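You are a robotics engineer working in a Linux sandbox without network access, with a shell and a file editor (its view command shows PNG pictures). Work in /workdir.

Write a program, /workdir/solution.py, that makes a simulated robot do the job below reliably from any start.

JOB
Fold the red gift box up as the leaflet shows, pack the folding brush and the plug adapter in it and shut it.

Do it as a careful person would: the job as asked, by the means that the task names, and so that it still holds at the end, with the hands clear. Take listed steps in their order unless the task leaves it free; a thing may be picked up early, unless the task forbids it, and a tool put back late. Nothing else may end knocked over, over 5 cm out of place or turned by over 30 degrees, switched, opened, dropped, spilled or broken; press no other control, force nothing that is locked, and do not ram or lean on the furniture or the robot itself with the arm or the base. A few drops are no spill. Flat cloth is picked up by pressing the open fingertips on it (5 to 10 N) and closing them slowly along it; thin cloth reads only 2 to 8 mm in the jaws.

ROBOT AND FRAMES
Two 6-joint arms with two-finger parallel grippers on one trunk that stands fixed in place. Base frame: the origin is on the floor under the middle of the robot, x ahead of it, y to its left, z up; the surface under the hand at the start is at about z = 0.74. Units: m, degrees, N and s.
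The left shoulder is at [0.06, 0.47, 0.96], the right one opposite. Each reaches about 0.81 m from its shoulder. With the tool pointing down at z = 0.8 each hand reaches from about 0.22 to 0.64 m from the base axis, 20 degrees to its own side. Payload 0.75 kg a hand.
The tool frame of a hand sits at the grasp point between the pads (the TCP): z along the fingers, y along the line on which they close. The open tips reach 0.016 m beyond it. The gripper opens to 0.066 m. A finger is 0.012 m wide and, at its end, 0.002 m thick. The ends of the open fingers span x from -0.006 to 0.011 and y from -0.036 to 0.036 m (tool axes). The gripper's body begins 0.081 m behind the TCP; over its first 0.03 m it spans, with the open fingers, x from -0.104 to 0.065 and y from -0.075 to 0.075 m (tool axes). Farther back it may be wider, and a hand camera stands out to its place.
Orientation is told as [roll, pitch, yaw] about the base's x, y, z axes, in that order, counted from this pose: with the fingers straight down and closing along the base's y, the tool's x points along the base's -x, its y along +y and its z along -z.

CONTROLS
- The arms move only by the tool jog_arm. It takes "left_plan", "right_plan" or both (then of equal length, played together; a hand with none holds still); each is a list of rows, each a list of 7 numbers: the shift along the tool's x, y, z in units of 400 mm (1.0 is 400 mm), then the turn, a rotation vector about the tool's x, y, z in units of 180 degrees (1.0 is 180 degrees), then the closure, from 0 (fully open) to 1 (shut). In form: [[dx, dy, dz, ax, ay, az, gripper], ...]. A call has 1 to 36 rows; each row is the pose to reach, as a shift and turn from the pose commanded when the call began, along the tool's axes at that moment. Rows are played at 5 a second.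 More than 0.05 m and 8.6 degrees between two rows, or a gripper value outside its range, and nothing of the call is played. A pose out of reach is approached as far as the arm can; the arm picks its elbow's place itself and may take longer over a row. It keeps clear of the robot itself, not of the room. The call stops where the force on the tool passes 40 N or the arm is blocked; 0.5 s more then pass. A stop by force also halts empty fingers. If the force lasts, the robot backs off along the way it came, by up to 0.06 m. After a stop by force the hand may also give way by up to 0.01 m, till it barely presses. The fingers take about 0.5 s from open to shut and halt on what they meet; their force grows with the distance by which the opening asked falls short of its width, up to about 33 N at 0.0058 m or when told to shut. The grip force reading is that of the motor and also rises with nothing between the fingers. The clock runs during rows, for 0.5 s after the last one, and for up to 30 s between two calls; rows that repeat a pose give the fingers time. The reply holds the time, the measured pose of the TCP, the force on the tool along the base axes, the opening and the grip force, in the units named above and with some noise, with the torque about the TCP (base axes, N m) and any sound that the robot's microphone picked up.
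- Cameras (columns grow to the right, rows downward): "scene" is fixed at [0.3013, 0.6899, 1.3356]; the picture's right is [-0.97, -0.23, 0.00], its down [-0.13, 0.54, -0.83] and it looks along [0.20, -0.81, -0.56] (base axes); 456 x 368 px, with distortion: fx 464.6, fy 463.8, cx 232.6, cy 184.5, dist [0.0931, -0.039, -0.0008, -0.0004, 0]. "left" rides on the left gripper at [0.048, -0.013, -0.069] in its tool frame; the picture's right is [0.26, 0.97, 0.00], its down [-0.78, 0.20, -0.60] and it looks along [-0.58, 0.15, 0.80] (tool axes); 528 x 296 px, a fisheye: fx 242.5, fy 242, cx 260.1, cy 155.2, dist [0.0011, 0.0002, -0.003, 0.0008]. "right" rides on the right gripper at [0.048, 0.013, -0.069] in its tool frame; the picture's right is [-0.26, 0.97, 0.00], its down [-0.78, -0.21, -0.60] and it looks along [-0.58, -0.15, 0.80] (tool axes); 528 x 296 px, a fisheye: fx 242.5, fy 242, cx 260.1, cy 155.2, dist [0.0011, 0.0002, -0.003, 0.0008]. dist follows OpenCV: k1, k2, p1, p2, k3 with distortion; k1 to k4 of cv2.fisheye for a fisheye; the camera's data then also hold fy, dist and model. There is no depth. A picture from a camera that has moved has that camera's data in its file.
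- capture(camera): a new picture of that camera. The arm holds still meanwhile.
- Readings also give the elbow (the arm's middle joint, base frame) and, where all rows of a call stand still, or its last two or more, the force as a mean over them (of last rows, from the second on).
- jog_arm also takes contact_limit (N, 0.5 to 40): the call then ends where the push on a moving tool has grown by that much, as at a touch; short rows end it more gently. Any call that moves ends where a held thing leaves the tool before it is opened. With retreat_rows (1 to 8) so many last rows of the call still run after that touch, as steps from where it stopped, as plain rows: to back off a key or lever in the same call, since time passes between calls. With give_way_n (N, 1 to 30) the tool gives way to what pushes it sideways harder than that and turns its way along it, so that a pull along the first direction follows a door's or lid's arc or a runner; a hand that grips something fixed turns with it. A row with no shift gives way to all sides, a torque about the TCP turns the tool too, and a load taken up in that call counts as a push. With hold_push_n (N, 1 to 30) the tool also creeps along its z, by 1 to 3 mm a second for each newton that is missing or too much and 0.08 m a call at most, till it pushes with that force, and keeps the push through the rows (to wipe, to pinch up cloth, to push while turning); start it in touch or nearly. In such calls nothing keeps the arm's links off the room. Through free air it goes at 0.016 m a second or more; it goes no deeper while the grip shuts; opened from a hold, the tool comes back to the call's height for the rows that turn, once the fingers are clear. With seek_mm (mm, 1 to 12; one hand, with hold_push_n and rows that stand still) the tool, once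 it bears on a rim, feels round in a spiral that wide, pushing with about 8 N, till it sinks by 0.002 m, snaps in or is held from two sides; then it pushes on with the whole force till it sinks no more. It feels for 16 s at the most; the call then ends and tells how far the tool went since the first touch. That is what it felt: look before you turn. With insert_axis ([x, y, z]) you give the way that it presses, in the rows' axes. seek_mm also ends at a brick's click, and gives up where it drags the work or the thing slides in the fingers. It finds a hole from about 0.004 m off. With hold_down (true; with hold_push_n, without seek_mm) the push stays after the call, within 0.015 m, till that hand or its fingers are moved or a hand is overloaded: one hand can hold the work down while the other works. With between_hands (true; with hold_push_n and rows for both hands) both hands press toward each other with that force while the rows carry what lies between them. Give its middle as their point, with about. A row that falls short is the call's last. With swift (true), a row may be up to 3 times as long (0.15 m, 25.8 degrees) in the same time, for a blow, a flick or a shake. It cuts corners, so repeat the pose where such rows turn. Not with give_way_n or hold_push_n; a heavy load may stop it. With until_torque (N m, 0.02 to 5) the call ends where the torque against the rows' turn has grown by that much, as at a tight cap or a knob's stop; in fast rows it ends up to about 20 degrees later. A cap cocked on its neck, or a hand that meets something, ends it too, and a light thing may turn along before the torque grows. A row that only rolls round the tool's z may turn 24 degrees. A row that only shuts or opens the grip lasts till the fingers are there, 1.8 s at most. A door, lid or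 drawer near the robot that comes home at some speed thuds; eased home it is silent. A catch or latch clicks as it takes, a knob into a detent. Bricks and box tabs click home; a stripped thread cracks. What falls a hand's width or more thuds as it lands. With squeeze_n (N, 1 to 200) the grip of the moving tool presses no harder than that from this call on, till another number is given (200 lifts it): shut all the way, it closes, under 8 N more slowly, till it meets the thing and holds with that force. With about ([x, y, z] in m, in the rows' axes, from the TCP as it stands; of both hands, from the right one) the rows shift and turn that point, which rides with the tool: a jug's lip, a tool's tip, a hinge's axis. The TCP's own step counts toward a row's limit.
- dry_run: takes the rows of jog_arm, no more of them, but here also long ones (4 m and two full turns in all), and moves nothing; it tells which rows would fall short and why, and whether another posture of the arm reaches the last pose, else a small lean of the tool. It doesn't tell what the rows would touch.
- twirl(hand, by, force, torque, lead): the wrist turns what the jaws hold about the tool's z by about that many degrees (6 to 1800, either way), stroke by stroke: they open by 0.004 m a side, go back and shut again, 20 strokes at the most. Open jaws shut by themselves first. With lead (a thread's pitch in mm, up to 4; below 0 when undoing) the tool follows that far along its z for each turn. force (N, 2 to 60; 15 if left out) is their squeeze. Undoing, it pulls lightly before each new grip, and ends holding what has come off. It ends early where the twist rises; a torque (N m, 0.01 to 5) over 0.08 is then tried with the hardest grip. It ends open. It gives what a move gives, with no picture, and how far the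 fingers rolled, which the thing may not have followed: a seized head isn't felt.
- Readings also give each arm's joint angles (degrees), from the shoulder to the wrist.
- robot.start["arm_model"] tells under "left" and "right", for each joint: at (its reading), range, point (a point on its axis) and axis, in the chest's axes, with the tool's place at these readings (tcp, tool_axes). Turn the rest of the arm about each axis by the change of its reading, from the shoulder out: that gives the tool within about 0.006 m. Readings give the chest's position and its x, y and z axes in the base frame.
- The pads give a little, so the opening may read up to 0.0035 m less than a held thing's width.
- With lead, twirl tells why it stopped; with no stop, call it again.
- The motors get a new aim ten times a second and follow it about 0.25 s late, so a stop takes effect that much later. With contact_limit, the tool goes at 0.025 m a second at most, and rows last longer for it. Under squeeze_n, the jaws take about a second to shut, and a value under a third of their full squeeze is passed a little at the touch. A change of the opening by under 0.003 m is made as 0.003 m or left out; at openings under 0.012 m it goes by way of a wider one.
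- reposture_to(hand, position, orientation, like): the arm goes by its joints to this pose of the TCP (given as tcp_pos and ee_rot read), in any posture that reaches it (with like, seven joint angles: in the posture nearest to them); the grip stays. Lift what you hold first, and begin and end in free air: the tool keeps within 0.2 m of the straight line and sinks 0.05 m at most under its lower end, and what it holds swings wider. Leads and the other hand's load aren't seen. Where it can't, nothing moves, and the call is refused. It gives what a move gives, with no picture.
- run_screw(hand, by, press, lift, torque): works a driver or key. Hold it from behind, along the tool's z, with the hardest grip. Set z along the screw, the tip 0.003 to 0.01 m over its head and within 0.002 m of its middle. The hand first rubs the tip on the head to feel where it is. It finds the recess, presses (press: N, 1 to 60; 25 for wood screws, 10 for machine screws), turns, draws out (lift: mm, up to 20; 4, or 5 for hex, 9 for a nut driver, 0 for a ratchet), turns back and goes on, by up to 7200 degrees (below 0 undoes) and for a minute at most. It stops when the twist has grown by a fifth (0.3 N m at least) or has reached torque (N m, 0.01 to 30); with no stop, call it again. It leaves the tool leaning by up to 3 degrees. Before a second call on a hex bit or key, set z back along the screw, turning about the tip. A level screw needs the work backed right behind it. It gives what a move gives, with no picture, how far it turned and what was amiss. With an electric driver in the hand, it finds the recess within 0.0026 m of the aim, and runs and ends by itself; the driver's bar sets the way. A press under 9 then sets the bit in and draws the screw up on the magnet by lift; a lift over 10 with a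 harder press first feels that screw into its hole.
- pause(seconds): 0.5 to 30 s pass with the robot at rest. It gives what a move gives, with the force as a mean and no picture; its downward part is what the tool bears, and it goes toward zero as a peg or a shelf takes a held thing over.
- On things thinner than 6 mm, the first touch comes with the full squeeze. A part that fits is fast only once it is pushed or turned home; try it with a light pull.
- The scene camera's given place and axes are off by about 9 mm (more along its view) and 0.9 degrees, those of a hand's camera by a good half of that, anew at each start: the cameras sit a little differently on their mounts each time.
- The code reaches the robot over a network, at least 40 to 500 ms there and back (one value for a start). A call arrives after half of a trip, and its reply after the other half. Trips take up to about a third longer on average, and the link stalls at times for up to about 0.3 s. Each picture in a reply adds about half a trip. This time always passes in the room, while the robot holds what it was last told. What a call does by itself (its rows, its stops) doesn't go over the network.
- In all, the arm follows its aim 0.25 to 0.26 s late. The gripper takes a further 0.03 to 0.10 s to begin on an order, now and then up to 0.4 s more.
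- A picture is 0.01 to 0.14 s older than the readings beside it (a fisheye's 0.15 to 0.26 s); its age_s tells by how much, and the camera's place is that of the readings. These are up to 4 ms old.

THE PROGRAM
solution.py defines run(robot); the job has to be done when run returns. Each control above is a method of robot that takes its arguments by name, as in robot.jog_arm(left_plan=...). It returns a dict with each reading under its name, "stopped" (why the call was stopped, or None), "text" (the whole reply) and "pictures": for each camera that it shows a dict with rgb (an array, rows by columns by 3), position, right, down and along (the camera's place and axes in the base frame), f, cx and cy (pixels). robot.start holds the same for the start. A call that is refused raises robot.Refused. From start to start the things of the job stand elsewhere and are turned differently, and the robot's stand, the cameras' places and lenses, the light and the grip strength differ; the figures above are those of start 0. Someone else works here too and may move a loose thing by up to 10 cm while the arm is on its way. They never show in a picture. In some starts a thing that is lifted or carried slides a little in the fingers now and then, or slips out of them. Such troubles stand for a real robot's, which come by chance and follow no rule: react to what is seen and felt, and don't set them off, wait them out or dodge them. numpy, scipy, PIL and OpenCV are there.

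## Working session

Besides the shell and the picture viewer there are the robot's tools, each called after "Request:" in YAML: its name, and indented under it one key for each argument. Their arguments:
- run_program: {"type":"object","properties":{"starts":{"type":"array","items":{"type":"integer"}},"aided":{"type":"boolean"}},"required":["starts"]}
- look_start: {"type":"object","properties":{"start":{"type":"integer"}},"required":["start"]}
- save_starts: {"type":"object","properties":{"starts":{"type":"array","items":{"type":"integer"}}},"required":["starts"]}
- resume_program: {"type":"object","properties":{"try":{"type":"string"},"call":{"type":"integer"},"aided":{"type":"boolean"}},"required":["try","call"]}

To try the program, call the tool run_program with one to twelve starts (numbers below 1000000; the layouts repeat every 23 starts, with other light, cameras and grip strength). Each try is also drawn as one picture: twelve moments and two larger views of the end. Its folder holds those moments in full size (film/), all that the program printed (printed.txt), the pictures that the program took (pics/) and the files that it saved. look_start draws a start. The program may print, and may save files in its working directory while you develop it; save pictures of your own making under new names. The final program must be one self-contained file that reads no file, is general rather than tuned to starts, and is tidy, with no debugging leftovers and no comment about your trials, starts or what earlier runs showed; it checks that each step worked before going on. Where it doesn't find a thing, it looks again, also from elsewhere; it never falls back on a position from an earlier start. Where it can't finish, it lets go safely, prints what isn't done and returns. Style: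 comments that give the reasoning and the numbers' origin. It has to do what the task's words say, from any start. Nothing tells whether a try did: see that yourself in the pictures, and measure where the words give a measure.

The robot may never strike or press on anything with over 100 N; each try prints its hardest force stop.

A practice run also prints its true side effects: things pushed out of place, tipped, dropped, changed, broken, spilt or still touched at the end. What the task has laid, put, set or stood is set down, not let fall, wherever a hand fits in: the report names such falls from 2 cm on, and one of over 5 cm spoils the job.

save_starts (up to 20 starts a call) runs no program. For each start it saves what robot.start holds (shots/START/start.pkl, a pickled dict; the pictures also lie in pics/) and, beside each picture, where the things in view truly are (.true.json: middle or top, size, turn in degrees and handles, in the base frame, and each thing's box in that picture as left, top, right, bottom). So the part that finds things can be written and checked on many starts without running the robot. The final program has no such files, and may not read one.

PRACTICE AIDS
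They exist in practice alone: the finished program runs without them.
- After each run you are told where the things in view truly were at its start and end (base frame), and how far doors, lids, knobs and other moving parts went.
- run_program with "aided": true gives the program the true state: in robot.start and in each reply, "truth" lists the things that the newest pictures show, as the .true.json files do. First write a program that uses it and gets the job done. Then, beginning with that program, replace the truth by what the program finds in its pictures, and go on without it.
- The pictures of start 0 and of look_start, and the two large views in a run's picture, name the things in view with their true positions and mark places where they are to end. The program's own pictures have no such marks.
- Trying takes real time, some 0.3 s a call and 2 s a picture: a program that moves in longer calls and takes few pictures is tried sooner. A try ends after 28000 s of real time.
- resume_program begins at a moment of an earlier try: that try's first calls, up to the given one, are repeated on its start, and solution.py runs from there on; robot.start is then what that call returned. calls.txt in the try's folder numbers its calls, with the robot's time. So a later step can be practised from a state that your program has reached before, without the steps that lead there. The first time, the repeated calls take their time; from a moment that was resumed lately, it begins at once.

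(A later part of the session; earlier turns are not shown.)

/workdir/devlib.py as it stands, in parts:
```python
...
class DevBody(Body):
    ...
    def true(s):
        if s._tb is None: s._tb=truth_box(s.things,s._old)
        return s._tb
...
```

```bash
cd /workdir; cat src/x_1box.py src/x_2ops.py src/x_3shape.py devrun.py mk.sh
```

```text
CARD=3.0
def _panels():
    def both(half): return half+[(-x,y) for x,y in half[::-1]]
    P={'base':(None,None,None,both([(91.5,-66.5),(91.5,66.5)])),
       'front':('base',(0,-66.5),(-1,0),both([(92,-123.5),(92,-66.5)])),
       'rim':('front',(0,-123.5),(-1,0),both([(88.8,-130.5),(89,-123.5)])),
       'inner':('rim',(0,-130.5),(-1,0),both([(33,-187),(34.5,-190),(65,-190),(66.5,-187),(86.5,-187),(88.8,-130.5)])),
       'back':('base',(0,66.5),(1,0),both([(92,66.5),(92,123.8)])),
       'lid':('back',(0,123.8),(1,0),both([(88,123.8),(88,246.6)])),
       'flap':('lid',(0,246.6),(1,0),both([(82,246.6),(70.5,295)]))}
    ear=[(94.5,63.2),(146.5,63.2),(146.5,104.3),(137,122.5),(94.5,122.5)]
    wing=[(87,128.3),(96,130),(107,137),(117,148),(127,163),(137,182),(137,221.5),(87,239.8)]
    for n,k in (('R',1),('L',-1)):
        P['side'+n]=('base',(91.5*k,0),(0,-k),[(k*x,y) for x,y in ((91.5,-63.2),(148.5,-63.2),(148.5,63.2),(91.5,63.2))])
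        P['earF'+n]=('side'+n,(0,-63.2),(-1,0),[(k*x,-y) for x,y in ear])
        P['earB'+n]=('side'+n,(0,63.2),(1,0),[(k*x,y) for x,y in ear])
        P['wing'+n]=('lid',(87*k,0),(0,-k),[(k*x,y) for x,y in wing])
    return P
PANELS=_panels()
def _rims():
    out={}
    for name,(_,_,_,poly) in PANELS.items():
        poly=np.array(poly,float); pts=[];dirs=[];mid=[]
        for a,b in zip(poly,np.roll(poly,-1,0)):
            n=int(np.ceil(np.linalg.norm(b-a)/5))
            for k in range(2*n): pts.append(a+(b-a)*k/(2*n)); dirs.append(unit(b-a)); mid.append(k%2==1 and n>1)
        out[name]=(np.array(pts)/1000,np.c_[dirs,np.zeros(len(dirs))],np.array(mid))
    return out
RIMS=_rims()
class Box:
    def __init__(s,x,y,yaw):
        s.v=dict(x=x,y=y,yaw=yaw,**{n:0. for n in PANELS if n!='base'})
    def copy(s,**k):
        b=Box(0,0,0); b.v=dict(s.v,**k); return b
    @property
    def F(s): return pose(rotation([0,0,np.radians(s.v['yaw'])]),[s.v['x'],s.v['y'],TABLE])
    def frames(s):
        out={'base':s.F}
        for n,(parent,at,axis,_) in PANELS.items():
            if parent:
                R=rotation(np.r_[axis,0]*np.radians(s.v[n])); c=np.r_[at,CARD/2]/1000
                out[n]=out[parent]@pose(R,c-R@c)
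        return out
    def mask(s,pic,C,k=1):
        H,W=pic['rgb'].shape[:2]; m=np.zeros((H*k,W*k),np.uint8); Ci=inv(C); fr=s.frames()
        for n,(P,_,_) in RIMS.items():
            for z in (0,CARD/2,CARD):
                Q=apply(Ci@fr[n],np.c_[P[::2],np.full(len(P[::2]),z/1000)])
                if Q[:,2].max()>0: cv2.fillPoly(m,[np.round(((np.clip(project(pic,Q),-900,1500)+.5)*k-.5)*16).astype(np.int32)],1,shift=4)
        return m
    def outline(s,pic,C):
        """rim points that lie on the box's outline in this picture: panel, place, outward normal (px)"""
        k=3; m=s.mask(pic,C,k); H,W=pic['rgb'].shape[:2]; Ci=inv(C); fr=s.frames(); out=[]
        for n,(P,D,mid) in RIMS.items():
            P=np.vstack([np.c_[P[mid],np.full(mid.sum(),z)] for z in (0,CARD/1000)]); D=np.vstack([D[mid]]*2)
            uv=project(pic,apply(Ci@fr[n],P)); t=project(pic,apply(Ci@fr[n],P+D*1e-3))-uv
            N=np.c_[t[:,1],-t[:,0]]/(np.linalg.norm(t,axis=1)[:,None]+1e-9)
            ok=(uv>4).all(1)&(uv<[W-5,H-5]).all(1)&(apply(Ci@fr[n],P)[:,2]>0.01)
            def inside(d):
                q=np.clip(np.round((uv+N*d+.5)*k-.5).astype(int),0,[W*k-1,H*k-1]); return m[q[:,1],q[:,0]]>0
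            a=~(inside(.6)|inside(3)|inside(5)); b=~(inside(-.6)|inside(-3)|inside(-5)); ok&=a!=b
            if ok.any(): out.append((n,P[ok],uv[ok],(N*np.where(a,1,-1)[:,None])[ok]))
        return out
def colours(pic):
    if 'red' not in pic:
        f=cv2.GaussianBlur(pic['rgb'].astype(np.float32),(0,0),0.7)
        pic['red']=(f[...,0]-np.maximum(f[...,1],f[...,2]))/(f[...,0]+25); pic['lum']=f[...,1:].mean(2)
        pic['dark']=0.33*np.percentile(pic['lum'],92)
    return pic['red'],pic['lum']
def match(box,pic,C,reach):
    """for each outline point the nearest step from red card to a bright background, along its normal"""
    red,lum=colours(pic); out=[]; k=np.arange(-reach-3,reach+3.1,.5); d=k[6:-6]
    for n,P,uv,N in box.outline(pic,C):
        Q=uv[:,None]+N[:,None]*k[None,:,None]; v=sample(red,Q); l=sample(lum,Q)
        g=(v[:,4:-8]-v[:,8:-4])*((l[:,12:]>pic['dark'])&(v[:,12:]<0.2)&(v[:,:-12]>0.25))
        i=np.arange(len(g)); j=np.clip(np.argmax(g*(1-.4*np.abs(d)/reach),1),1,len(d)-2); a,b,c=g[i,j-1],g[i,j],g[i,j+1]
        ok=(b>0.12)&(b>=a)&(b>=c); off=d[j]+np.clip(.25*(a-c)/(a-2*b+c-1e-9),-.25,.25)
        if ok.any(): out.append((n,P[ok],(uv+N*off[:,None])[ok],N[ok]))
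    return out
def misses(box,pic,C,found,fr=None):
    fr=fr or box.frames(); Ci=inv(C)
    return np.concatenate([((project(pic,apply(Ci@fr[n],P))-uv)*N).sum(1) for n,P,uv,N in found]+[np.zeros(0)])
def fit_camera(box,pic,C,reaches=(40,25,12,6,3,2)):
    """camera pose that lays the model on the picture, with the square root of its information"""
    fr=box.frames()
    for reach in reaches:
        found=match(box,pic,C,reach)
        if sum(len(f[1]) for f in found)<30: return None
        r=least_squares(lambda x:np.r_[misses(box,pic,C@twist(x),found,fr),x*[10,10,10,30,30,30]],np.zeros(6),loss='cauchy',f_scale=max(reach/4,.5),max_nfev=8)
        C=C@twist(r.x)
    e=np.abs(r.fun[:-6])
    return C,r.jac.T@r.jac,int((e<1).sum()),float(np.median(e))
def top_view(pic,C,res=0.004,z=TABLE+0.003):
    U,V=np.meshgrid(np.arange(0,0.9,res),np.arange(-0.7,0.7,res),indexing='ij')
    P=apply(inv(C),np.stack([U,V,np.full_like(U,z)],-1)); uv=project(pic,P); H,W=pic['rgb'].shape[:2]
    return uv,(P[...,2]>0.02)&(uv>0).all(-1)&(uv<[W-1,H-1]).all(-1)
def find_blank(views):
    res=0.004; vote=0
    for pic,C in views:
        red,lum=colours(pic); uv,ok=top_view(pic,C,res); r=sample(red,uv); l=sample(lum,uv)
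        vote=vote+ok*np.where(r>0.3,1.,np.where(l>pic['dark'],-1.,0.))
    vote=np.clip(vote,-1,1).astype(np.float32); best=(-1e9,)
    for yaw in range(-180,180,3):
        t=np.zeros((161,161),np.uint8); R=rotation([0,0,np.radians(yaw)])[:2,:2]
        for P,_,_ in RIMS.values(): cv2.fillPoly(t,[np.round((P@R.T/res+80)[:,::-1]*16).astype(np.int32)],1,shift=4)
        s=cv2.filter2D(vote,-1,t.astype(np.float32),borderType=cv2.BORDER_CONSTANT); i,j=np.unravel_index(s.argmax(),s.shape)
        best=max(best,(s[i,j]/t.sum(),i*res,j*res-0.7,float(yaw)))
    return Box(*best[1:]),best[0]
def draw(box,pic,C,k=2):
    im=cv2.resize(pic['rgb'],None,fx=k,fy=k,interpolation=cv2.INTER_CUBIC); fr=box.frames()
    for n,(P,_,_) in RIMS.items():
        Q=apply(inv(C)@fr[n],np.c_[P,np.full(len(P),CARD/2000)])
        cv2.polylines(im,[np.round(((np.clip(project(pic,Q),-900,1500)+.5)*k-.5)*16).astype(np.int32)],True,(0,255,0),1,cv2.LINE_AA,4)
    return im
def hinge(box,name):
    """frame on the parent's top face at the crease: x out across it, y along it, z up"""
    parent,at,axis,_=PANELS[name]; a=np.r_[axis,0]
    return box.frames()[parent]@pose(np.array([np.cross(Z,a),-a,Z]).T,mm(*at,CARD))
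def straddle(H,roll=0,gap=66,lean=0,spin=1,at=(0,0,0)):
    """the fingers close across the crease; the inner one's tip is at `at`, the hand rolls inward about it"""
    corner=3 if abs(lean)<1 else 3-6*np.sign(lean*spin)
    return H@move(*at)@turn(1,-np.asarray(roll,float))@turn(0,lean)@turn(2,-90*spin)@DOWN@move(-corner,spin*np.asarray(gap)/2,-16)
HAND=np.array([[-32,-76,-100,30,76,-71],[-40,-28,-230,28,28,-100],[-115,-24,-135,-40,24,-95],[30,-24,-92,62,24,-70]],float)
def _edges(lo,hi,step=20):
    g=np.stack(np.meshgrid(*[np.linspace(a,b,int(np.ceil((b-a)/step))+1) for a,b in zip(lo,hi)]),-1).reshape(-1,3)
    return g[((g==lo)|(g==hi)).sum(1)>=2]
HULL=np.vstack([_edges(b[:3],b[3:]) for b in HAND])
def hand_points(gap):
    d=np.array([0,22,44,66.,87]); w=np.minimum(d,66)
    f=[np.c_[3-.05*w+sx*(6+.33*w),sy*(gap/2+o*(2+.38*w)),16-d] for sx in(1,-1) for sy in(1,-1) for o in(0,1)]
    return np.vstack([HULL]+f)/1000
def hand_distance(T,gap,points):
    """least distance (mm) from each tool pose's hand to the points"""
    p=apply(inv(T),points).astype(np.float32)*1000; x,y,z=np.moveaxis(p,-1,0)
    def sdf(a,b,c): return np.sqrt(np.maximum(a,0)**2+np.maximum(b,0)**2+np.maximum(c,0)**2)+np.minimum(np.maximum(np.maximum(a,b),c),0)
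    w=np.clip(16-z,0,66); ay=np.abs(y); out=ay-np.reshape(gap,(-1,1))/2
    d=sdf(.95*(np.abs(x-3+.05*w)-6-.33*w),np.maximum(-out,.93*(out-2-.38*w)),np.maximum(z-16,-71-z))
    for x0,_,z0,x1,y1,z1 in HAND: d=np.minimum(d,sdf(np.maximum(x0-x,x-x1),ay-y1,np.maximum(z0-z,z-z1)))
    return d.min(-1)
def card_points(box,names):
    fr=box.frames(); return np.vstack([apply(fr[n],np.c_[RIMS[n][0][::3],np.full(len(RIMS[n][0][::3]),.0015)]) for n in names])

# dev helpers that are prepended to experiments
import pickle,os,sys,traceback,time
np.set_printoptions(linewidth=200,suppress=True,precision=1)
NAMES={'lid':'lid','lid flap':'flap','back wall':'back','left lid wing':'wingL','right lid wing':'wingR','left front ear':'earFL','right front ear':'earFR','left back ear':'earBL','right back ear':'earBR','left side':'sideL','right side':'sideR','front wall':'front','wall top':'rim','inner wall':'inner'}
PIV={'lid':(0,123.8),'flap':(0,246.6),'back':(0,66.5),'wingL':(-87,185.5),'wingR':(87,185.5),'earFL':(-120.7,-63.2),'earFR':(120.7,-63.2),'earBL':(-120.7,63.2),'earBR':(120.7,63.2),'sideL':(-91.5,0),'sideR':(91.5,0),'front':(0,-66.5),'rim':(0,-123.5),'inner':(0,-130.5)}
def truth_box(things,old=None):
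    T={t['name'].replace('red gift box ',''):t for t in things}
    B=old.copy() if old else Box(0,0,0); parts={NAMES[k]:t for k,t in T.items() if k in NAMES}
    for n,t in parts.items(): B.v[n]=t['now']
    t=T.get('red gift box')
    if t: B.v.update(x=t['centre'][0],y=t['centre'][1],yaw=t['yaw'])
    if 'inside' in T: B.v['yaw']=T['inside']['yaw']
    if old and abs(wrap(B.v['yaw']-old.v['yaw']))>135: B.v['yaw']=wrap(B.v['yaw']+180)
    def known(n): return n=='base' or (n in parts and known(PANELS[n][0]))
    use=[n for n in parts if known(PANELS[n][0])]
    if use:
        x0=np.array([B.v['x'],B.v['y'],B.v['yaw']])
        def res(x):
            fr=B.copy(x=x[0],y=x[1],yaw=x[2]).frames()
            return np.r_[np.concatenate([(apply(fr[n],mm(*PIV[n],1.5))-parts[n]['pivot'])[:2]*1000 for n in use]),(x-x0)*([1000,1000,1] if t else [1,1,.01])]
        x=least_squares(res,x0).x; B.v.update(x=x[0],y=x[1],yaw=x[2])
    B.seen=set(parts); B.lift=(t['centre'][2]-.7415,t.get('tilt')) if t else None
    return B
def brief(B):
    return '(%.4f %.4f %.1f) '%(B.v['x'],B.v['y'],B.v['yaw'])+' '.join('%s%s%.0f'%(n,'=' if n in getattr(B,'seen',PANELS) else '~',B.v[n]) for n in PANELS if n!='base' and abs(B.v[n])>1.5 and not(n[:3] in('ear','sid') and abs(B.v[n]-88.5)<2.6))+(' UP%.0f,%s'%(B.lift[0]*1000,B.lift[1]) if getattr(B,'lift',None) and (B.lift[0]>.001 or B.lift[1]) else '')
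class DevBody(Body):
    def __init__(s,robot):
        super().__init__(robot); s.calls=0; s.log=[]; s.things=robot.start.get('truth',[]); s._tb=None; s._old=None; s.mem={}
    def call(s,control,**k):
        r=super().call(control,**k); s.calls+=1
        if 'truth' in r: s.things=r['truth']; s._old=s._tb or s._old; s._tb=None
        s.log.append(dict(control=control,r={k:v for k,v in r.items() if k!='pictures'},aim=[a.aim for a in s.arms],q=[a.q for a in s.arms]))
        for l in r['text'].split('\n'):
            if any(w in l for w in('sound','heard','click','thud')): print('   ',s.calls,'SOUND',l)
        return r
    def picture(s,arm=None):
        p=super().picture(arm); s.log[-1]['pic']={k:(v.hand if k=='arm' and v else v) for k,v in p.items()}; return p
    @property
    def true(s):
        if s._tb is None: s._tb=truth_box(s.things,s._old)
        return s._tb
    def tell(s,a,tag=''):
        F=inv(s.true.F); T=F@a.now; D=F@a.goal
        print(s.calls,tag,a.hand[0],'tip',apply(T,mm(0,0,16))*1000,'off',(T[:3,3]-D[:3,3])*1000,'%.1f'%apart(T,D)[1],'F',F[:3,:3]@a.force,'gap %.1f'%a.gap,brief(s.true))
    def mark(s,name):
        rb,lg=s.robot,s.log; s.robot=None; s.log=[]
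        pickle.dump(s,open('ck_%s_%d.pkl'%(name,s.calls),'wb')); s.robot,s.log=rb,lg; print('MARK',name,s.calls)
def run(robot):
    if robot.start['time_s']>0.5: b=pickle.load(open('/workdir/resume.pkl','rb')); b.robot=robot
    else: b=DevBody(robot)
    try: body(b,robot.start['time_s']>0.5)
    except Exception: traceback.print_exc(file=sys.stdout)
    finally: pickle.dump(b.log,open('log.pkl','wb'))
cat src/geo.py src/arm.py $(ls src/x_*.py 2>/dev/null) devrun.py "$@" > devlib.py
python3 -c "import ast;ast.parse(open('devlib.py').read())"
cat > solution.py <<'F'
import sys,shutil
sys.path.insert(0,'/workdir'); sys.dont_write_bytecode=True
shutil.copy('/workdir/devlib.py','devlib_used.py')
import devlib
def run(robot): devlib.run(robot)
F
```

```bash
cd /workdir; cat explib.py exp2.py
```

```text
def ready(b,s):
    C=pickle.load(open('/workdir/cal6.pkl','rb'))
    for a in b.arms: a.err=C[s,a.hand]; b.sync(a,a.q)
    L,R=b.arms
    b.swing(L,L.ik(pose(p=[.33,.33,1.0])@turn(2,-40)@DOWN))
def reach(b,a,T,gap=None):
    G=a.goal
    if G[2,3]<.86: b.go(a,move(0,0,1000*(.87-G[2,3]))@G)
    U=move(0,0,max(0,1000*(.87-T[2,3])))@T
    b.swing(a,a.ik(U),gap=gap); b.sync(a,a.aim); b.go(a,T,hold=1)
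def best(a,f,**cands):
    import itertools
    out=[]
    for v in itertools.product(*cands.values()):
        k=dict(zip(cands,v)); out.append((float(a.slack(a.ik(f(**k)))),k))
    out.sort(key=lambda x:-x[0]); print('best',out[:3]); return out[0][1]
def shut(b,a,T,push,n=10):
    for i in range(6):
        g=a.gap; b.go(a,T,push=push,gap=0,hold=4,squeeze_n=n)
        if abs(a.gap-g)<1.5 or a.gap<4: break
def ratchet(b,a,name,along,goal,leans=(0,),L=57,top=50,keep=False):
    k=best(a,lambda **k:straddle(hinge(b.true,name),np.linspace(-3,top,8),at=(-4,along,0),**k),spin=(1,-1),lean=leans)
    H=hinge(b.true,name); m=min(8,(66-L)/2); W=L+2*m
    def P(roll,gap,out=0,up=0): return straddle(H,roll,gap,at=(out,along,up),**k)
    reach(b,a,P(-2.6,W,-m,25),W)
    b.go(a,P(-2.6,W,-m,0),step=.008); b.go(a,P(-2.6,W,-m,0),push=10,hold=1); b.tell(a,'press')
    for stroke in range(4):
        r=-2.6 if stroke==0 else 0
        shut(b,a,P(r,(L-3,L-10,20,10)[stroke],1.5),10); b.tell(a,'grip'); g=a.gap
        if keep and g<10: return k
        rel=90 if g<10 else 2.6 if stroke==0 else np.degrees(np.arccos(min(1,(g+3)/L)))
        t1=min(top,goal-rel); done=goal-rel<=top or g<10
        b.go(a,*[P(t,g,1.5 if g>10 else -1.5,0 if g>10 else 4) for t in np.linspace(0,t1,10)],push=8 if g>10 else 2,hold=25); b.tell(a,'rolled')
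        if done: break
        b.go(a,P(t1,66,1.5),push=8,gap=66,hold=3)
        b.go(a,*[P(t,66,0) for t in np.linspace(t1,0,10)],push=8); b.tell(a,'back')
    t2=max(0,0.6*(rel+t1)-90)
    b.go(a,*[P(t,g,-1.5,4) for t in np.linspace(t1,t2,8)])
    b.go(a,P(t2,40,-12,4),gap=40,hold=6,squeeze_n=200); b.go(a,P(t2,40,-12,70)); b.tell(a,'off')
def pinch(box,name,at,spin=1,lean=0,z=(1,0)):
    """pinch panel at flat point at (mm; tips there), fingers pointing along flat direction z"""
    R=np.array([np.cross(Z*spin,np.r_[z,0]),Z*spin,np.r_[z,0]]).T
    return box.frames()[name]@move(*at,1.5)@pose(R)@turn(1,lean)@move(-3,0,-16)
def ear(b,a,name,goal=150,r=38,depth=13):
    B=b.true; side=PANELS[name][0]; sx=1 if side=='sideR' else -1; sy=1 if 'B' in name else -1
    def P(e,spin,s=88): return pinch(B.copy(**{side:s,name:e}),name,(sx*(146.5-depth),sy*(63.2+r)),spin,z=(-sx,0))
    e0=B.v[name]
    k=best(a,lambda spin:np.array([P(e,spin) for e in np.linspace(e0,goal,10)]),spin=(1,-1))
    T=P(e0,**k); T[:3,3]+=apply(P(e0,s=B.v[side],**k),mm(3,0,16))-apply(T,mm(3,0,16))
    reach(b,a,move(0,0,25)@T,26); b.go(a,T,step=.008); b.tell(a,'around')
    shut(b,a,T,0,8); b.tell(a,'pinched')
    b.go(a,P(e0,**k),step=.005,push=1); b.tell(a,'up')
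    for e1,e2 in((e0,60),(60,110),(110,goal)):
        b.go(a,*[P(e,**k) for e in np.linspace(e1,e2,8)],push=1,hold=25*(e2==goal)); b.tell(a,'turned')
    b.go(a,*[P(e,**k) for e in np.linspace(goal,90,8)],push=1); b.tell(a,'back')
    b.go(a,P(90,**k),gap=20,hold=4,squeeze_n=200); b.go(a,move(0,0,35)@a.goal); b.tell(a,'off')
def poke(a,p,tilt=0,az=None,spin=0):
    """both fingertips at p, the hand leaning back towards its shoulder"""
    if az is None: d=np.asarray(p)-a.shoulder; az=np.degrees(np.arctan2(d[1],d[0]))
    corner=3 if tilt==0 else {0:9,180:-3}.get(spin,3); side={90:-6,270:6}.get(spin,0)
    return pose(p=p)@turn(2,az)@turn(1,-tilt)@DOWN@turn(2,spin)@move(-corner,-side,-16)
def hold(b,a,at,tilt=25,gap=40,push=6):
    T=poke(a,apply(b.true.F,mm(*at,3)),tilt)
    reach(b,a,move(0,0,15)@T,gap); b.go(a,T,step=.008); b.go(a,T,push=push,hold=1); b.tell(a,'hold')
def away(b,a):
    b.go(a,move(0,0,max(0,(.9-a.goal[2,3])*1000))@a.goal); s=np.sign(a.shoulder[1])
    b.swing(a,a.ik(pose(p=[.33,.33*s,1.0])@turn(2,-40*s)@DOWN))
def drag(b,a,at,goal,tilt=0,az=None):
    B=b.true; T0=poke(a,apply(B.F,mm(*at,3)),tilt,az); G=inv(B.F)@T0
    reach(b,a,move(0,0,15)@T0,66); b.go(a,T0,step=.008); b.go(a,T0,push=6,hold=1)
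    T1=B.copy(x=goal[0],y=goal[1],yaw=goal[2]).F@G
    b.go(a,T1,push=unit(T1[:3,3]-T0[:3,3])*3-6*Z,step=.012,degrees=3); b.tell(a,'dragged'); b.go(a,move(0,0,20)@T1)
def drag(b,a,at,goal,tilt=0,az=None):
    B=b.true; T0=poke(a,apply(B.F,mm(*at,3)),tilt,az); G=inv(B.F)@T0
    reach(b,a,move(0,0,15)@T0,66); b.go(a,T0,step=.008); b.go(a,T0,push=6,hold=1)
    T1=B.copy(x=goal[0],y=goal[1],yaw=goal[2]).F@G
    b.go(a,T1,push=unit(T1[:3,3]-T0[:3,3])*3-6*Z,step=.012,degrees=3); b.tell(a,'dragged'); b.go(a,move(0,0,20)@T1)
def cup(B,keys,spin,n=6):
    out=[];gaps=[]
    for k0,k1 in zip(keys,keys[1:]):
        for t in np.linspace(0,1,n+1)[1:]:
            f,r,i,rho,g=np.array(k0)*(1-t)+np.array(k1)*t
            p=apply(inv(B.F)@B.copy(front=f,rim=r,inner=i).frames()['inner'],mm(0,-130.5-44,0))*1000
            H=B.F@move(*p)@turn(2,-90)
            out.append(straddle(H,-rho,g,spin=spin)); gaps.append(g)
    return np.array(out),np.array(gaps)
WALLS=['sideL','sideR','earFL','earFR','earBL','earBR']
def find_hold(b,a,work,gaps,ats,gap=10):
    import itertools
    B=b.true; card=card_points(B,WALLS); H=hand_points(gap); out=[]
    for at,tilt,az,spin in itertools.product(ats,(15,25,35),(-130,-110,-90,-70,-50),(0,90,180,270)):
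        T=poke(a,apply(B.F,mm(*at,3)),tilt,az*np.sign(a.shoulder[1]),spin)
        s=a.slack(a.ik(np.array([T,move(0,0,60)@T])))
        if s<8: continue
        P=apply(T,H); c=hand_distance(T[None],gap,card).min(); t=(P[:len(HULL),2].min()-TABLE)*1000
        out.append((min(hand_distance(work,gaps,P).min(),c+15,t+10),c,t,at,tilt,az,spin,T))
    out.sort(key=lambda x:-x[0]); print('holds',[(round(float(o[0])),round(float(o[1])),round(o[2]))+o[3:-1] for o in out[:6]]); return out[0][-1]
def hold_at(b,a,T,gap=10,push=8):
    reach(b,a,move(0,0,15)@T,gap); b.go(a,T,step=.008); b.go(a,T,push=push,hold=1); b.tell(a,'hold')
def cup(B,keys,spin,n=6,s=44):
    out=[];gaps=[]
    for k0,k1 in zip(keys,keys[1:]):
        for t in np.linspace(0,1,n+1)[1:]:
            f,r,i,rho,free=np.array(k0)*(1-t)+np.array(k1)*t
            fr=B.copy(front=f,rim=r,inner=i).frames(); p=apply(fr['inner'],mm(0,-130.5-s,0))
            h=apply(inv(fr['front']),p)[2]*1000; g=min(64,(h+free)/np.cos(np.radians(rho-(90-f))))
            H=B.F@move(*apply(inv(B.F),p)*1000)@turn(2,-90)
            out.append(straddle(H,-rho,g,spin=spin)); gaps.append(g)
    return np.array(out),np.array(gaps)
def overbend(b,a,name,goal=151,r=47,along=0,push=12):
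    B=b.true; H=hinge(B,name)@move(0,0,-1.5)
    def P(s,spin):
        p=apply(turn(1,-s),mm(r,0,-1.5))*1000
        return straddle(H,0,40,spin=spin,at=(p[0]-40,along,p[2]))
    k=best(a,lambda spin:np.array([P(s,spin) for s in (60,90,120,150)]),spin=(1,-1))
    s0=B.v[name]-10
    reach(b,a,move(0,0,25)@P(s0,**k),40); b.go(a,P(s0,**k))
    b.go(a,*[P(s,**k) for s in np.linspace(s0,135,10)]); b.tell(a,'135')
    n=(H@turn(1,-goal))[:3,2]
    b.go(a,P(goal,**k),push=push*n,step=.003,hold=30); b.tell(a,'pressed')
    b.go(a,*[P(s,**k) for s in np.linspace(135,75,8)]); b.go(a,move(0,0,30)@a.goal); b.tell(a,'off')
def ratchet_rim(b,a,top=50):
    name='rim'; L=63.5; along=0
    k=best(a,lambda **k:straddle(hinge(b.true,name),np.linspace(-3,top,8),at=(-4,along,0),**k),spin=(1,-1))
    H=hinge(b.true,name)
    def P(roll,gap,out=0,up=0): return straddle(H,roll,gap,at=(out,along,up),**k)
    reach(b,a,P(-7,66,3,30),66)
    b.go(a,P(-7,66,3,5),step=.008,hold=1); b.tell(a,'down')
    b.go(a,P(-7,66,-10,5),push=-4*H[:3,0],step=.003,hold=1); b.tell(a,'slid')
    d=apply(inv(H),a.now[:3,3])-apply(inv(H),P(-7,66,-2.5,5)[:3,3]); H=H@pose(p=[d[0],0,0]); print(d*1000)
    b.go(a,P(-7,66,-2.5,5),hold=1); b.tell(a,'eased')
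    b.go(a,P(-2.6,66,-2.5,0),push=3,step=.003,degrees=1.5); b.go(a,a.goal,push=14,hold=1); b.tell(a,'press')
    for stroke in range(4):
        r=-2.6 if stroke==0 else 0
        shut(b,a,P(r,(L,L-10,20,10)[stroke],(-1,0,0,0)[stroke]),14 if stroke==0 else 10,8 if stroke==0 else 10); b.tell(a,'grip'); g=a.gap
        if g<10: return k
        b.go(a,*[P(t,g,-1) for t in np.linspace(0,top,10)],push=10,hold=25); b.tell(a,'rolled')
        b.go(a,P(top,66,-1),push=8,gap=66,hold=3)
        b.go(a,*[P(t,66,-3) for t in np.linspace(top,0,10)],push=8); b.tell(a,'back')
def curl(b,a,name,along,goal=158,D=58,r=32,push=10):
    H=hinge(b.true,name)
    def key(w,r):
        p=apply(move(0,0,-1.5)@turn(1,-w),mm(r,0,-1.5))*1000; d=np.array([p[0]+D,p[2]])
        return np.degrees(np.arctan2(d[1],d[0])),np.linalg.norm(d)
    w0=b.true.v[name]; ws=np.linspace(100,goal,14); keys=[(0,66),(15,66),(28,66)]+[key(w,r) for w in ws]
    k=best(a,lambda **k:straddle(H,np.linspace(0,36,5),at=(-D,along,0),**k),spin=(1,-1))
    def P(roll,gap,up=0): return straddle(H,roll,gap,at=(-D,along,up),**k)
    reach(b,a,move(-4*H[0,0]*0,0,0)@P(0,66,65),66); b.go(a,P(0,66),step=.008); b.go(a,P(0,66),push=push,hold=1); b.tell(a,'press')
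    g=np.minimum([x[1] for x in keys],66); T=np.array([P(x[0],y) for x,y in zip(keys,g)]); print(np.array(keys).T)
    b.play(a,a.ik(T[:9]),gap=g[:9],push=push,hold=1); b.tell(a,'half')
    b.play(a,a.ik(T[9:]),gap=g[9:],push=push,hold=30); b.tell(a,'curled')
    b.play(a,a.ik(T[::-1]),gap=g[::-1],push=push); b.go(a,P(0,66,70)); b.tell(a,'off')
def ratchet2(b,a,name,at,L,goal=100,top=45,keep=False,push=14,sq=8):
    H=hinge(b.true,name); along=apply(inv(H)@b.true.frames()[PANELS[name][0]],mm(*at,0))[1]*1000
    k=best(a,lambda **k:straddle(H,np.linspace(-3,top,8),at=(-4,along,0),**k),spin=(1,-1))
    m=min(8,(66-L)/2); W=L+2*m
    def P(roll,gap,out=0,up=0): return straddle(H,roll,gap,at=(out,along,up),**k)
    reach(b,a,P(-2.8,W,-m,25),W)
    b.go(a,P(-2.8,W,-m,0),step=.008); b.go(a,a.goal,push=push,hold=1); b.tell(a,'press')
    for stroke in range(5):
        r=-2.8 if stroke==0 else 0
        shut(b,a,P(r,(L+3,L-5,20,10,10)[stroke],-3),push,sq); b.tell(a,'grip'); g=a.gap
        if g<10: break
        b.go(a,*[P(t,g,-3) for t in np.linspace(r,top,14)],push=push,hold=20); b.tell(a,'rolled')
        b.go(a,P(top,66,-3),push=8,gap=66,hold=3)
        b.go(a,*[P(t,66,-3) for t in np.linspace(top,0,10)],push=8); b.tell(a,'back')
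    if keep: return k
    b.go(a,*[P(t,g,-3,2) for t in np.linspace(0,goal-88,5)],hold=25); b.tell(a,'root')
    b.go(a,P(0,g,-3,2)); b.go(a,P(0,50,-8,2),gap=50,hold=6,squeeze_n=200); b.go(a,P(0,50,-8,70)); b.tell(a,'off')
def carry(b,a,goal):
    B=b.true; k=best(a,lambda spin:straddle(B.F@move(0,-50,25)@turn(2,-90),0,26,spin=spin)[None],spin=(1,-1))
    T=straddle(B.F@move(0,-50,25)@turn(2,-90),0,26,**k)
    reach(b,a,move(0,0,50)@T,26); b.go(a,T); shut(b,a,T,0,10)
    T1=B.copy(x=goal[0],y=goal[1],yaw=goal[2]).F@inv(B.F)@T
    b.go(a,T1,hold=2); b.tell(a,'carried'); b.go(a,T1,gap=26,hold=4,squeeze_n=200); b.go(a,move(0,0,70)@T1)
def body(b,resumed):
    L,R=b.arms
    away(b,L); carry(b,R,(.33,-.06,8)); away(b,R); b.picture()
    k=ratchet2(b,L,'flap',(0,246.6),48.4,keep=True); b.mark('flap')
    B=b.true; G=L.now; H=hinge(B,'back')@move(0,0,-1.5); p=apply(inv(H),apply(G,mm(3,0,16)))
    def P(f):
        tip=apply(H@turn(1,-f),p+mm(min(3,f/3),0,0)); T=H@turn(1,-f*0.0)@inv(H)@G; T[:3,3]+=tip-apply(T,mm(3,0,16)); return T
    W=np.array([P(f) for f in (0,30,60,75,95)]+[move(0,0,70)@P(55)]); print('slack',L.slack(L.ik(W)))
    Th=find_hold(b,R,W,3,[(x,y) for x in(-30,0,30) for y in (10,25)])
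    hold_at(b,R,Th)
    for f0,f1 in((0,30),(30,60),(60,94)):
        b.go(L,*[P(f) for f in np.linspace(f0,f1,10)],hold=25*(f1>90)); b.tell(L,'raised')
    b.picture()
    b.go(L,*[P(f) for f in np.linspace(94,55,12)]); b.tell(L,'down'); b.go(L,L.goal,gap=50,hold=5,squeeze_n=200); b.go(L,L.goal@move(0,0,-70)); b.tell(L,'off')
    away(b,L); b.go(R,R.goal@move(0,0,-40)); away(b,R); b.picture(); print(brief(b.true)); print([t for t in b.things if 'box' not in t['name']][:3]); b.mark('back')
```

```bash
cd /workdir; ls runs/046_start8 runs/046_start8/pics runs/046_start8/film; cat mont.py lib.py dev.py t.py; tail -20 runs/046_start8/printed.txt; grep -n "def body" -A60 runs/040_start8/devlib_used.py | tail -45
```

```text
runs/046_start8:
calls.txt
ck_back_429.pkl
ck_flap_411.pkl
devlib_used.py
film
film.png
log.pkl
pics
printed.txt
solution.py

runs/046_start8/film:
00_711s.png
01_752s.png
02_792s.png
03_792s.png
04_842s.png
05_887s.png
06_911s.png
07_962s.png
08_981s.png
09_981s.png
10_1000s.png
11_1000s.png

runs/046_start8/pics:
444_left.json
444_left.png
459_scene.json
459_scene.png
487_scene.json
487_scene.png
496_scene.json
496_scene.png
import sys
from PIL import Image, ImageDraw
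def mont(files,out,cols=2,scale=1.5):
    ims=[Image.open(f).convert('RGB') for f in files]
    w=int(max(i.width for i in ims)*scale); h=int(max(i.height for i in ims)*scale)
    W=Image.new('RGB',(w*cols,h*((len(ims)+cols-1)//cols)))
    d=ImageDraw.Draw(W)
    for j,(im,f) in enumerate(zip(ims,files)):
        W.paste(im.resize((int(im.width*scale),int(im.height*scale)),Image.LANCZOS),((j%cols)*w,(j//cols)*h))
        d.text(((j%cols)*w+3,(j//cols)*h+3),f.split('/')[-1],fill=(0,255,255))
    W.save(out)
if __name__=='__main__':
    mont(sys.argv[3:],'v/a.png',int(sys.argv[1]),float(sys.argv[2]))
from dev import *
import time
for f in ['src/arm.py']+sorted(glob.glob('src/x_*.py')): exec(compile(open(f).read(),f,'exec'))
np.set_printoptions(linewidth=200,suppress=True,precision=2)
import sys,json,pickle,glob; sys.path.insert(0,'src')
from geo import *
from PIL import Image
def load_pic(f):
    p=json.load(open(f.replace('.png','.json'))); p['rgb']=np.array(Image.open(f).convert('RGB')); return p
def start(s): return pickle.load(open(f'shots/{s}/start.pkl','rb'))
def truth(s):
    T={}
    for c in ['scene','left','right']:
        for t in json.load(open(f'shots/{s}/pics/000_{c}.true.json'))['things']: T.setdefault(t['name'],t)
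    return T
def box_true(T):
    b=T['red gift box']; a=np.radians(b['yaw']); c=np.array(b['centre']); c[2]=0.74
    if 'red gift box lid flap' in T:
        v=np.array(T['red gift box lid flap']['pivot'])-b['centre']; a=np.arctan2(-v[0],v[1])
    return pose(rotation([0,0,a]),c)
def ortho(p,T,F,xr,yr,res,z=0):
    # picture resampled on plane z of frame F; rows = -x, cols = -y
    xs=np.arange(xr[1],xr[0],-res); ys=np.arange(yr[1],yr[0],-res)
    U,V=np.meshgrid(xs,ys,indexing='ij'); P=np.stack([U,V,np.full_like(U,z)],-1)
    uv=project(p,apply(inv(T)@F,P)).astype(np.float32)
    return cv2.remap(p['rgb'],uv[...,0],uv[...,1],cv2.INTER_CUBIC)
from lib import *
import itertools
def grasp(c,yaw,lean,roll,spin,gap):
    # item frame x = long axis
    return pose(p=[c[0],c[1],TABLE])@turn(2,yaw)@move(0,0,8)@turn(1,lean)@turn(0,roll)@turn(2,spin)@DOWN@move(-3,0,-12)
for s in range(23):
    st=start(s); T=truth(s); arms=[Arm(h,st) for h in('left','right')]; row=''
    for n,dy in(('folding brush',0),('plug adapter',90)):
        if n not in T: row+=' '+n+' unseen'; continue
        t=T[n]; out=[]
        for a in arms:
            for lean,roll,spin in itertools.product(range(-55,56,5),(-12,-6,0,6,12),(0,180)):
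                G=grasp(t['centre'],t['yaw']+dy,lean,roll,spin,60)
                if apply(G,HULL/1000)[:,2].min()<TABLE+.012: continue
                sl=a.slack(a.ik(np.array([G,move(0,0,40)@G@move(0,0,-20)])))
                if sl>8: out.append((abs(lean)+2*abs(roll),a.hand[0],lean,roll,spin,int(sl)))
        row+='  %s (%.2f %.2f) %s'%(n[:4],*t['centre'][:2],sorted(out)[:1])
    print(s,row)
398 press l tip [  1.8 270.    2.2] off [-0.6 -0.4  0. ] 0.4 F [ 1.7 -0.5 18.9] gap 64.6 (0.3330 -0.0577 7.8) front~90 rim~81 inner~98 wingR=54 wingL=53
400 grip l tip [  1.6 267.1   2.1] off [-0.3 -0.4 -0.3] 0.5 F [-2.2  5.2 17.1] gap 57.1 (0.3329 -0.0563 7.7) front~90 rim~81 inner~98 wingR=54 wingL=53
401 rolled l tip [  1.2 258.3  22.1] off [-0.8 -2.6 -1.6] 1.1 F [-4.9  8.7 22.3] gap 51.1 (0.3336 -0.0553 7.9) front~90 rim~81 inner~98 flap=54 wingR=54 wingL=53
403 back l tip [  1.6 273.6   3.6] off [-0.6 -0.4 -0.1] 0.5 F [ 1.8 -5.1  0.1] gap 66.0 (0.3341 -0.0553 8.0) front~90 rim~81 inner~98 flap=27 wingR=54 wingL=53
405 grip l tip [  1.5 265.8   3.5] off [-0.2  3.1 -0.2] 0.7 F [-3.8  8.1 20.1] gap 46.8 (0.3335 -0.0552 7.8) front~90 rim~81 inner~98 flap=27 wingR=54 wingL=53
406 rolled l tip [  1.2 257.3  18.8] off [-0.4 -0.1 -1.2] 0.8 F [-5.7 11.8 24.1] gap 41.3 (0.3338 -0.0554 7.9) front~90 rim~81 inner~98 flap=76 wingR=54 wingL=53
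408 back l tip [  1.2 276.1   3.6] off [-0.1 -0.7 -0.1] 0.3 F [ 2.3 -4.4  1.4] gap 66.0 (0.3339 -0.0581 7.7) front~90 rim~81 inner~98 flap=42 wingR=54 wingL=53
411 grip l tip [  0.9 248.    3.4] off [ 0.5 -5.8 -0.2] 0.7 F [ 0.6 -2.5 10.3] gap 2.9 (0.3351 -0.0582 7.8) front~90 rim~81 inner~98 flap=85 wingR=54 wingL=53
MARK flap 411
slack 19.97553166624966
holds [(29, 14, 56, (-30, 10), 25, -130, 180), (29, 14, 56, (0, 25), 25, -90, 180), (28, 13, 56, (30, 25), 25, -70, 180), (28, 13, 56, (0, 10), 25, -90, 180), (28, 13, 56, (30, 10), 25, -70, 180), (27, 12, 52, (-30, 10), 25, -110, 90)]
416 hold r tip [-32.   11.4   4.7] off [-0.6 -0.5  0.5] 0.2 F [-4.6 -6.2 14.7] gap 9.6 (0.3350 -0.0579 7.8) front=90 rim=81 inner=98 flap=85 wingR=54 wingL=53
417 raised l tip [  0.8 221.9  93.8] off [-1.2 -1.9 -1.6] 0.4 F [-0.3 -1.9 -6.3] gap 2.4 (0.3350 -0.0567 8.0) front=90 rim=81 inner=98 back=23 lid=10 flap=55 wingR=54 wingL=53
418 raised l tip [  0.2 155.6 159.4] off [-1.4  0.6 -2.9] 0.4 F [-3.   5.8 -3.5] gap 2.4 (0.3352 -0.0560 8.2) front=90 rim=81 inner=98 back=54 lid=9 flap=28 wingR=54 wingL=53
419 raised l tip [ -0.1  50.6 182.4] off [-0.8  1.1 -3.1] 0.4 F [-4.5 11.1 -3.6] gap 2.4 (0.3354 -0.0558 8.1) front=90 rim=81 inner=98 back=90 lid=7 flap=-6 wingR=54 wingL=53
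421 down l tip [  0.7 166.9 153.2] off [-0.7 -1.5 -0.6] 0.3 F [ 4.1 -8.2 -2.3] gap 2.4 (0.3354 -0.0557 8.1) front=90 rim=81 inner=98 back=54 lid=3 flap=31 wingR=54 wingL=53
423 off l tip [  1.4 169.1 223.3] off [ 0.5  0.4 -0.4] 0.2 F [-0.9  0.2 -4.3] gap 49.7 (0.3355 -0.0556 8.1) front=90 rim=81 inner=98 back=42 flap=19 wingR=54 wingL=53
(0.3349 -0.0566 7.9) front=90 rim=81 inner=98 back~42 flap=19 wingR=54 wingL=53
[{'name': 'folding brush', 'centre': [0.577, -0.019, 0.75], 'size': [0.096, 0.041, 0.02], 'yaw': 49.0, 'tilt': 0, 'foot_top_z': [0.74, 0.76]}, {'name': 'plug adapter', 'centre': [0.59, -0.214, 0.751], 'size': [0.038, 0.064, 0.022], 'yaw': -128.0, 'tilt': 0, 'foot_top_z': [0.74, 0.762]}, {'name': 'long finger', 'centre': [0.465, 0.245, 0.766], 'size': [0.014, 0.014, 0.044], 'yaw': -90.0, 'tilt': 0, 'foot_top_z': [0.744, 0.788]}]
MARK back 429
661:def body(b,resumed):
662-    L,R=b.arms; B=b.true.copy(x=.3348,y=-.0589,yaw=-.6); k=dict(spin=-1)
663-    def Q(y,z,gap): return straddle(B.F@move(0,y,z)@turn(2,-90),0,gap,**k)
664-    b.go(R,Q(-41,9,31))
665-    for gap in (25,20,16,12.5):
666-        try: b.go(R,Q(-69.5+gap,9,gap),gap=gap,step=.004,hold=3)
667-        except Trouble as e: print(e)
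668-        b.tell(R,'gap')
669-    b.mark('closed')
670-    shut(b,R,R.goal,0,6); b.tell(R,'squeezed'); G=R.goal
671-    for d,f in((2,5),(4,10),(5,15),(5,22)):
672-        b.go(R,move(0,0,-d)@G,push=f,step=.002,hold=3); b.tell(R,'down')
673-    b.go(R,R.goal,gap=64,hold=6,squeeze_n=200); b.tell(R,'eased')
674-    b.go(R,move(0,0,80)@R.goal); b.tell(R,'off'); b.picture(R); b.mark('rolled')
```

View /workdir/start0/pics/000_scene.png

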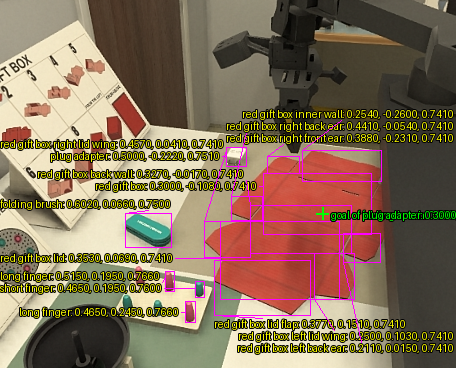

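```bash
cd /workdir; python3 mont.py 2 1.6 runs/046_start8/pics/496_scene.png runs/046_start8/film/11_1000s.png; cat runs/046_start8/pics/496_scene.json | head -c 1500; python3 - <<'E'
import json
for t in json.load(open('shots/8/pics/000_scene.true.json'))['things']: print(t)
E
```

```text
{"position": [0.4177, 0.567, 1.3867], "right": [-0.9995, -0.0308, 0.0], "down": [-0.0199, 0.6455, -0.7635], "along": [0.0235, -0.7631, -0.6458], "f": 392.6, "cx": 232.6, "cy": 184.5, "fy": 392.0, "dist": [0.0931, -0.039, -0.0008, -0.0004, 0], "model": "radial", "age_s": 0.026}{'name': 'red gift box', 'centre': [0.355, -0.144, 0.741], 'size': [0.183, 0.133, 0.003], 'yaw': 2.0, 'tilt': 0, 'foot_top_z': [0.74, 0.743], 'box': [229, 186, 311, 225]}
{'name': 'folding brush', 'centre': [0.575, -0.019, 0.75], 'size': [0.096, 0.041, 0.02], 'yaw': 47.0, 'tilt': 0, 'foot_top_z': [0.74, 0.76], 'box': [145, 222, 188, 257]}
{'name': 'red gift box inside', 'top': [0.355, -0.142, 0.743], 'size': [0.156, 0.096], 'yaw': 2.0}
{'name': 'plug adapter', 'centre': [0.59, -0.214, 0.751], 'size': [0.038, 0.064, 0.022], 'yaw': -128.0, 'tilt': 0, 'foot_top_z': [0.74, 0.762], 'box': [162, 173, 187, 192]}
{'name': 'red gift box lid', 'centre': [0.348, 0.041, 0.741], 'moves': 'turns', 'axis': [1.0, 0.04, 0.0], 'pivot': [0.35, -0.02, 0.741], 'now': -0.0, 'shut_open': [90.0, 0.0], 'box': [231, 243, 325, 295]}
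{'name': 'red gift box back wall', 'centre': [0.352, -0.049, 0.741], 'moves': 'turns', 'axis': [1.0, 0.04, 0.0], 'pivot': [0.353, -0.077, 0.741], 'now': -0.0, 'shut_open': [90.0, 0.0], 'box': [229, 224, 315, 245]}
{'name': 'red gift box lid flap', 'centre': [0.344, 0.126, 0.741], 'handles': [[0.344, 0.143, 0.741]], 'moves': 'turns', 'axis': [1.0, 0.04, 0.0], 'pivot': [0.345, 0.102, 0.741], 'now': -0.0, 'shut_open': [90.0, 0.0], 'box': [234, 292, 322, 318]}
{'name': 'red gift box right lid wing', 'centre': [0.456, 0.049, 0.741], 'handles': [[0.475, 0.064, 0.741]], 'moves': 'turns', 'axis': [0.04, -1.0, 0.0], 'pivot': [0.435, 0.045, 0.741], 'now': 0.0, 'shut_open': [90.0, 0.0], 'box': [206, 247, 232, 291]}
{'name': 'red gift box left lid wing', 'centre': [0.24, 0.04, 0.741], 'handles': [[0.219, 0.053, 0.741]], 'moves': 'turns', 'axis': [-0.04, 1.0, 0.0], 'pivot': [0.261, 0.038, 0.741], 'now': 0.0, 'shut_open': [90.0, 0.0], 'box': [314, 246, 348, 291]}
{'name': 'red gift box right back ear', 'centre': [0.472, -0.047, 0.741], 'handles': [[0.466, -0.024, 0.741]], 'moves': 'turns', 'axis': [1.0, 0.04, 0.0], 'pivot': [0.473, -0.076, 0.741], 'now': 0.0, 'shut_open': [90.0, 0.0], 'box': [204, 223, 228, 245]}
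{'name': 'red gift box left back ear', 'centre': [0.232, -0.056, 0.741], 'handles': [[0.242, -0.033, 0.741]], 'moves': 'turns', 'axis': [1.0, 0.04, 0.0], 'pivot': [0.232, -0.086, 0.741], 'now': 0.0, 'shut_open': [90.0, 0.0], 'box': [313, 223, 339, 244]}
{'name': 'short finger', 'centre': [0.465, 0.195, 0.76], 'size': [0.014, 0.014, 0.033], 'yaw': -90.0, 'tilt': 0, 'foot_top_z': [0.744, 0.777], 'box': [206, 325, 215, 339]}
{'name': 'red gift box inner wall', 'centre': [0.362, -0.302, 0.741], 'handles': [[0.363, -0.323, 0.741]], 'moves': 'turns', 'axis': [-1.0, -0.04, 0.0], 'pivot': [0.361, -0.274, 0.741], 'now': -0.0, 'shut_open': [90.0, 0.0], 'box': [230, 157, 292, 171]}
{'name': 'red gift box wall top', 'centre': [0.361, -0.271, 0.741], 'moves': 'turns', 'axis': [-1.0, -0.04, 0.0], 'pivot': [0.36, -0.267, 0.741], 'now': -0.0, 'shut_open': [90.0, 0.0], 'box': [230, 170, 290, 173]}
{'name': 'red gift box front wall', 'centre': [0.359, -0.239, 0.741], 'moves': 'turns', 'axis': [-1.0, -0.04, 0.0], 'pivot': [0.358, -0.211, 0.741], 'now': -0.0, 'shut_open': [90.0, 0.0], 'box': [229, 172, 303, 187]}
{'name': 'red gift box right side', 'centre': [0.475, -0.139, 0.741], 'moves': 'turns', 'axis': [0.04, -1.0, 0.0], 'pivot': [0.447, -0.14, 0.741], 'now': -0.0, 'shut_open': [90.0, 0.0], 'box': [204, 188, 229, 225]}
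```

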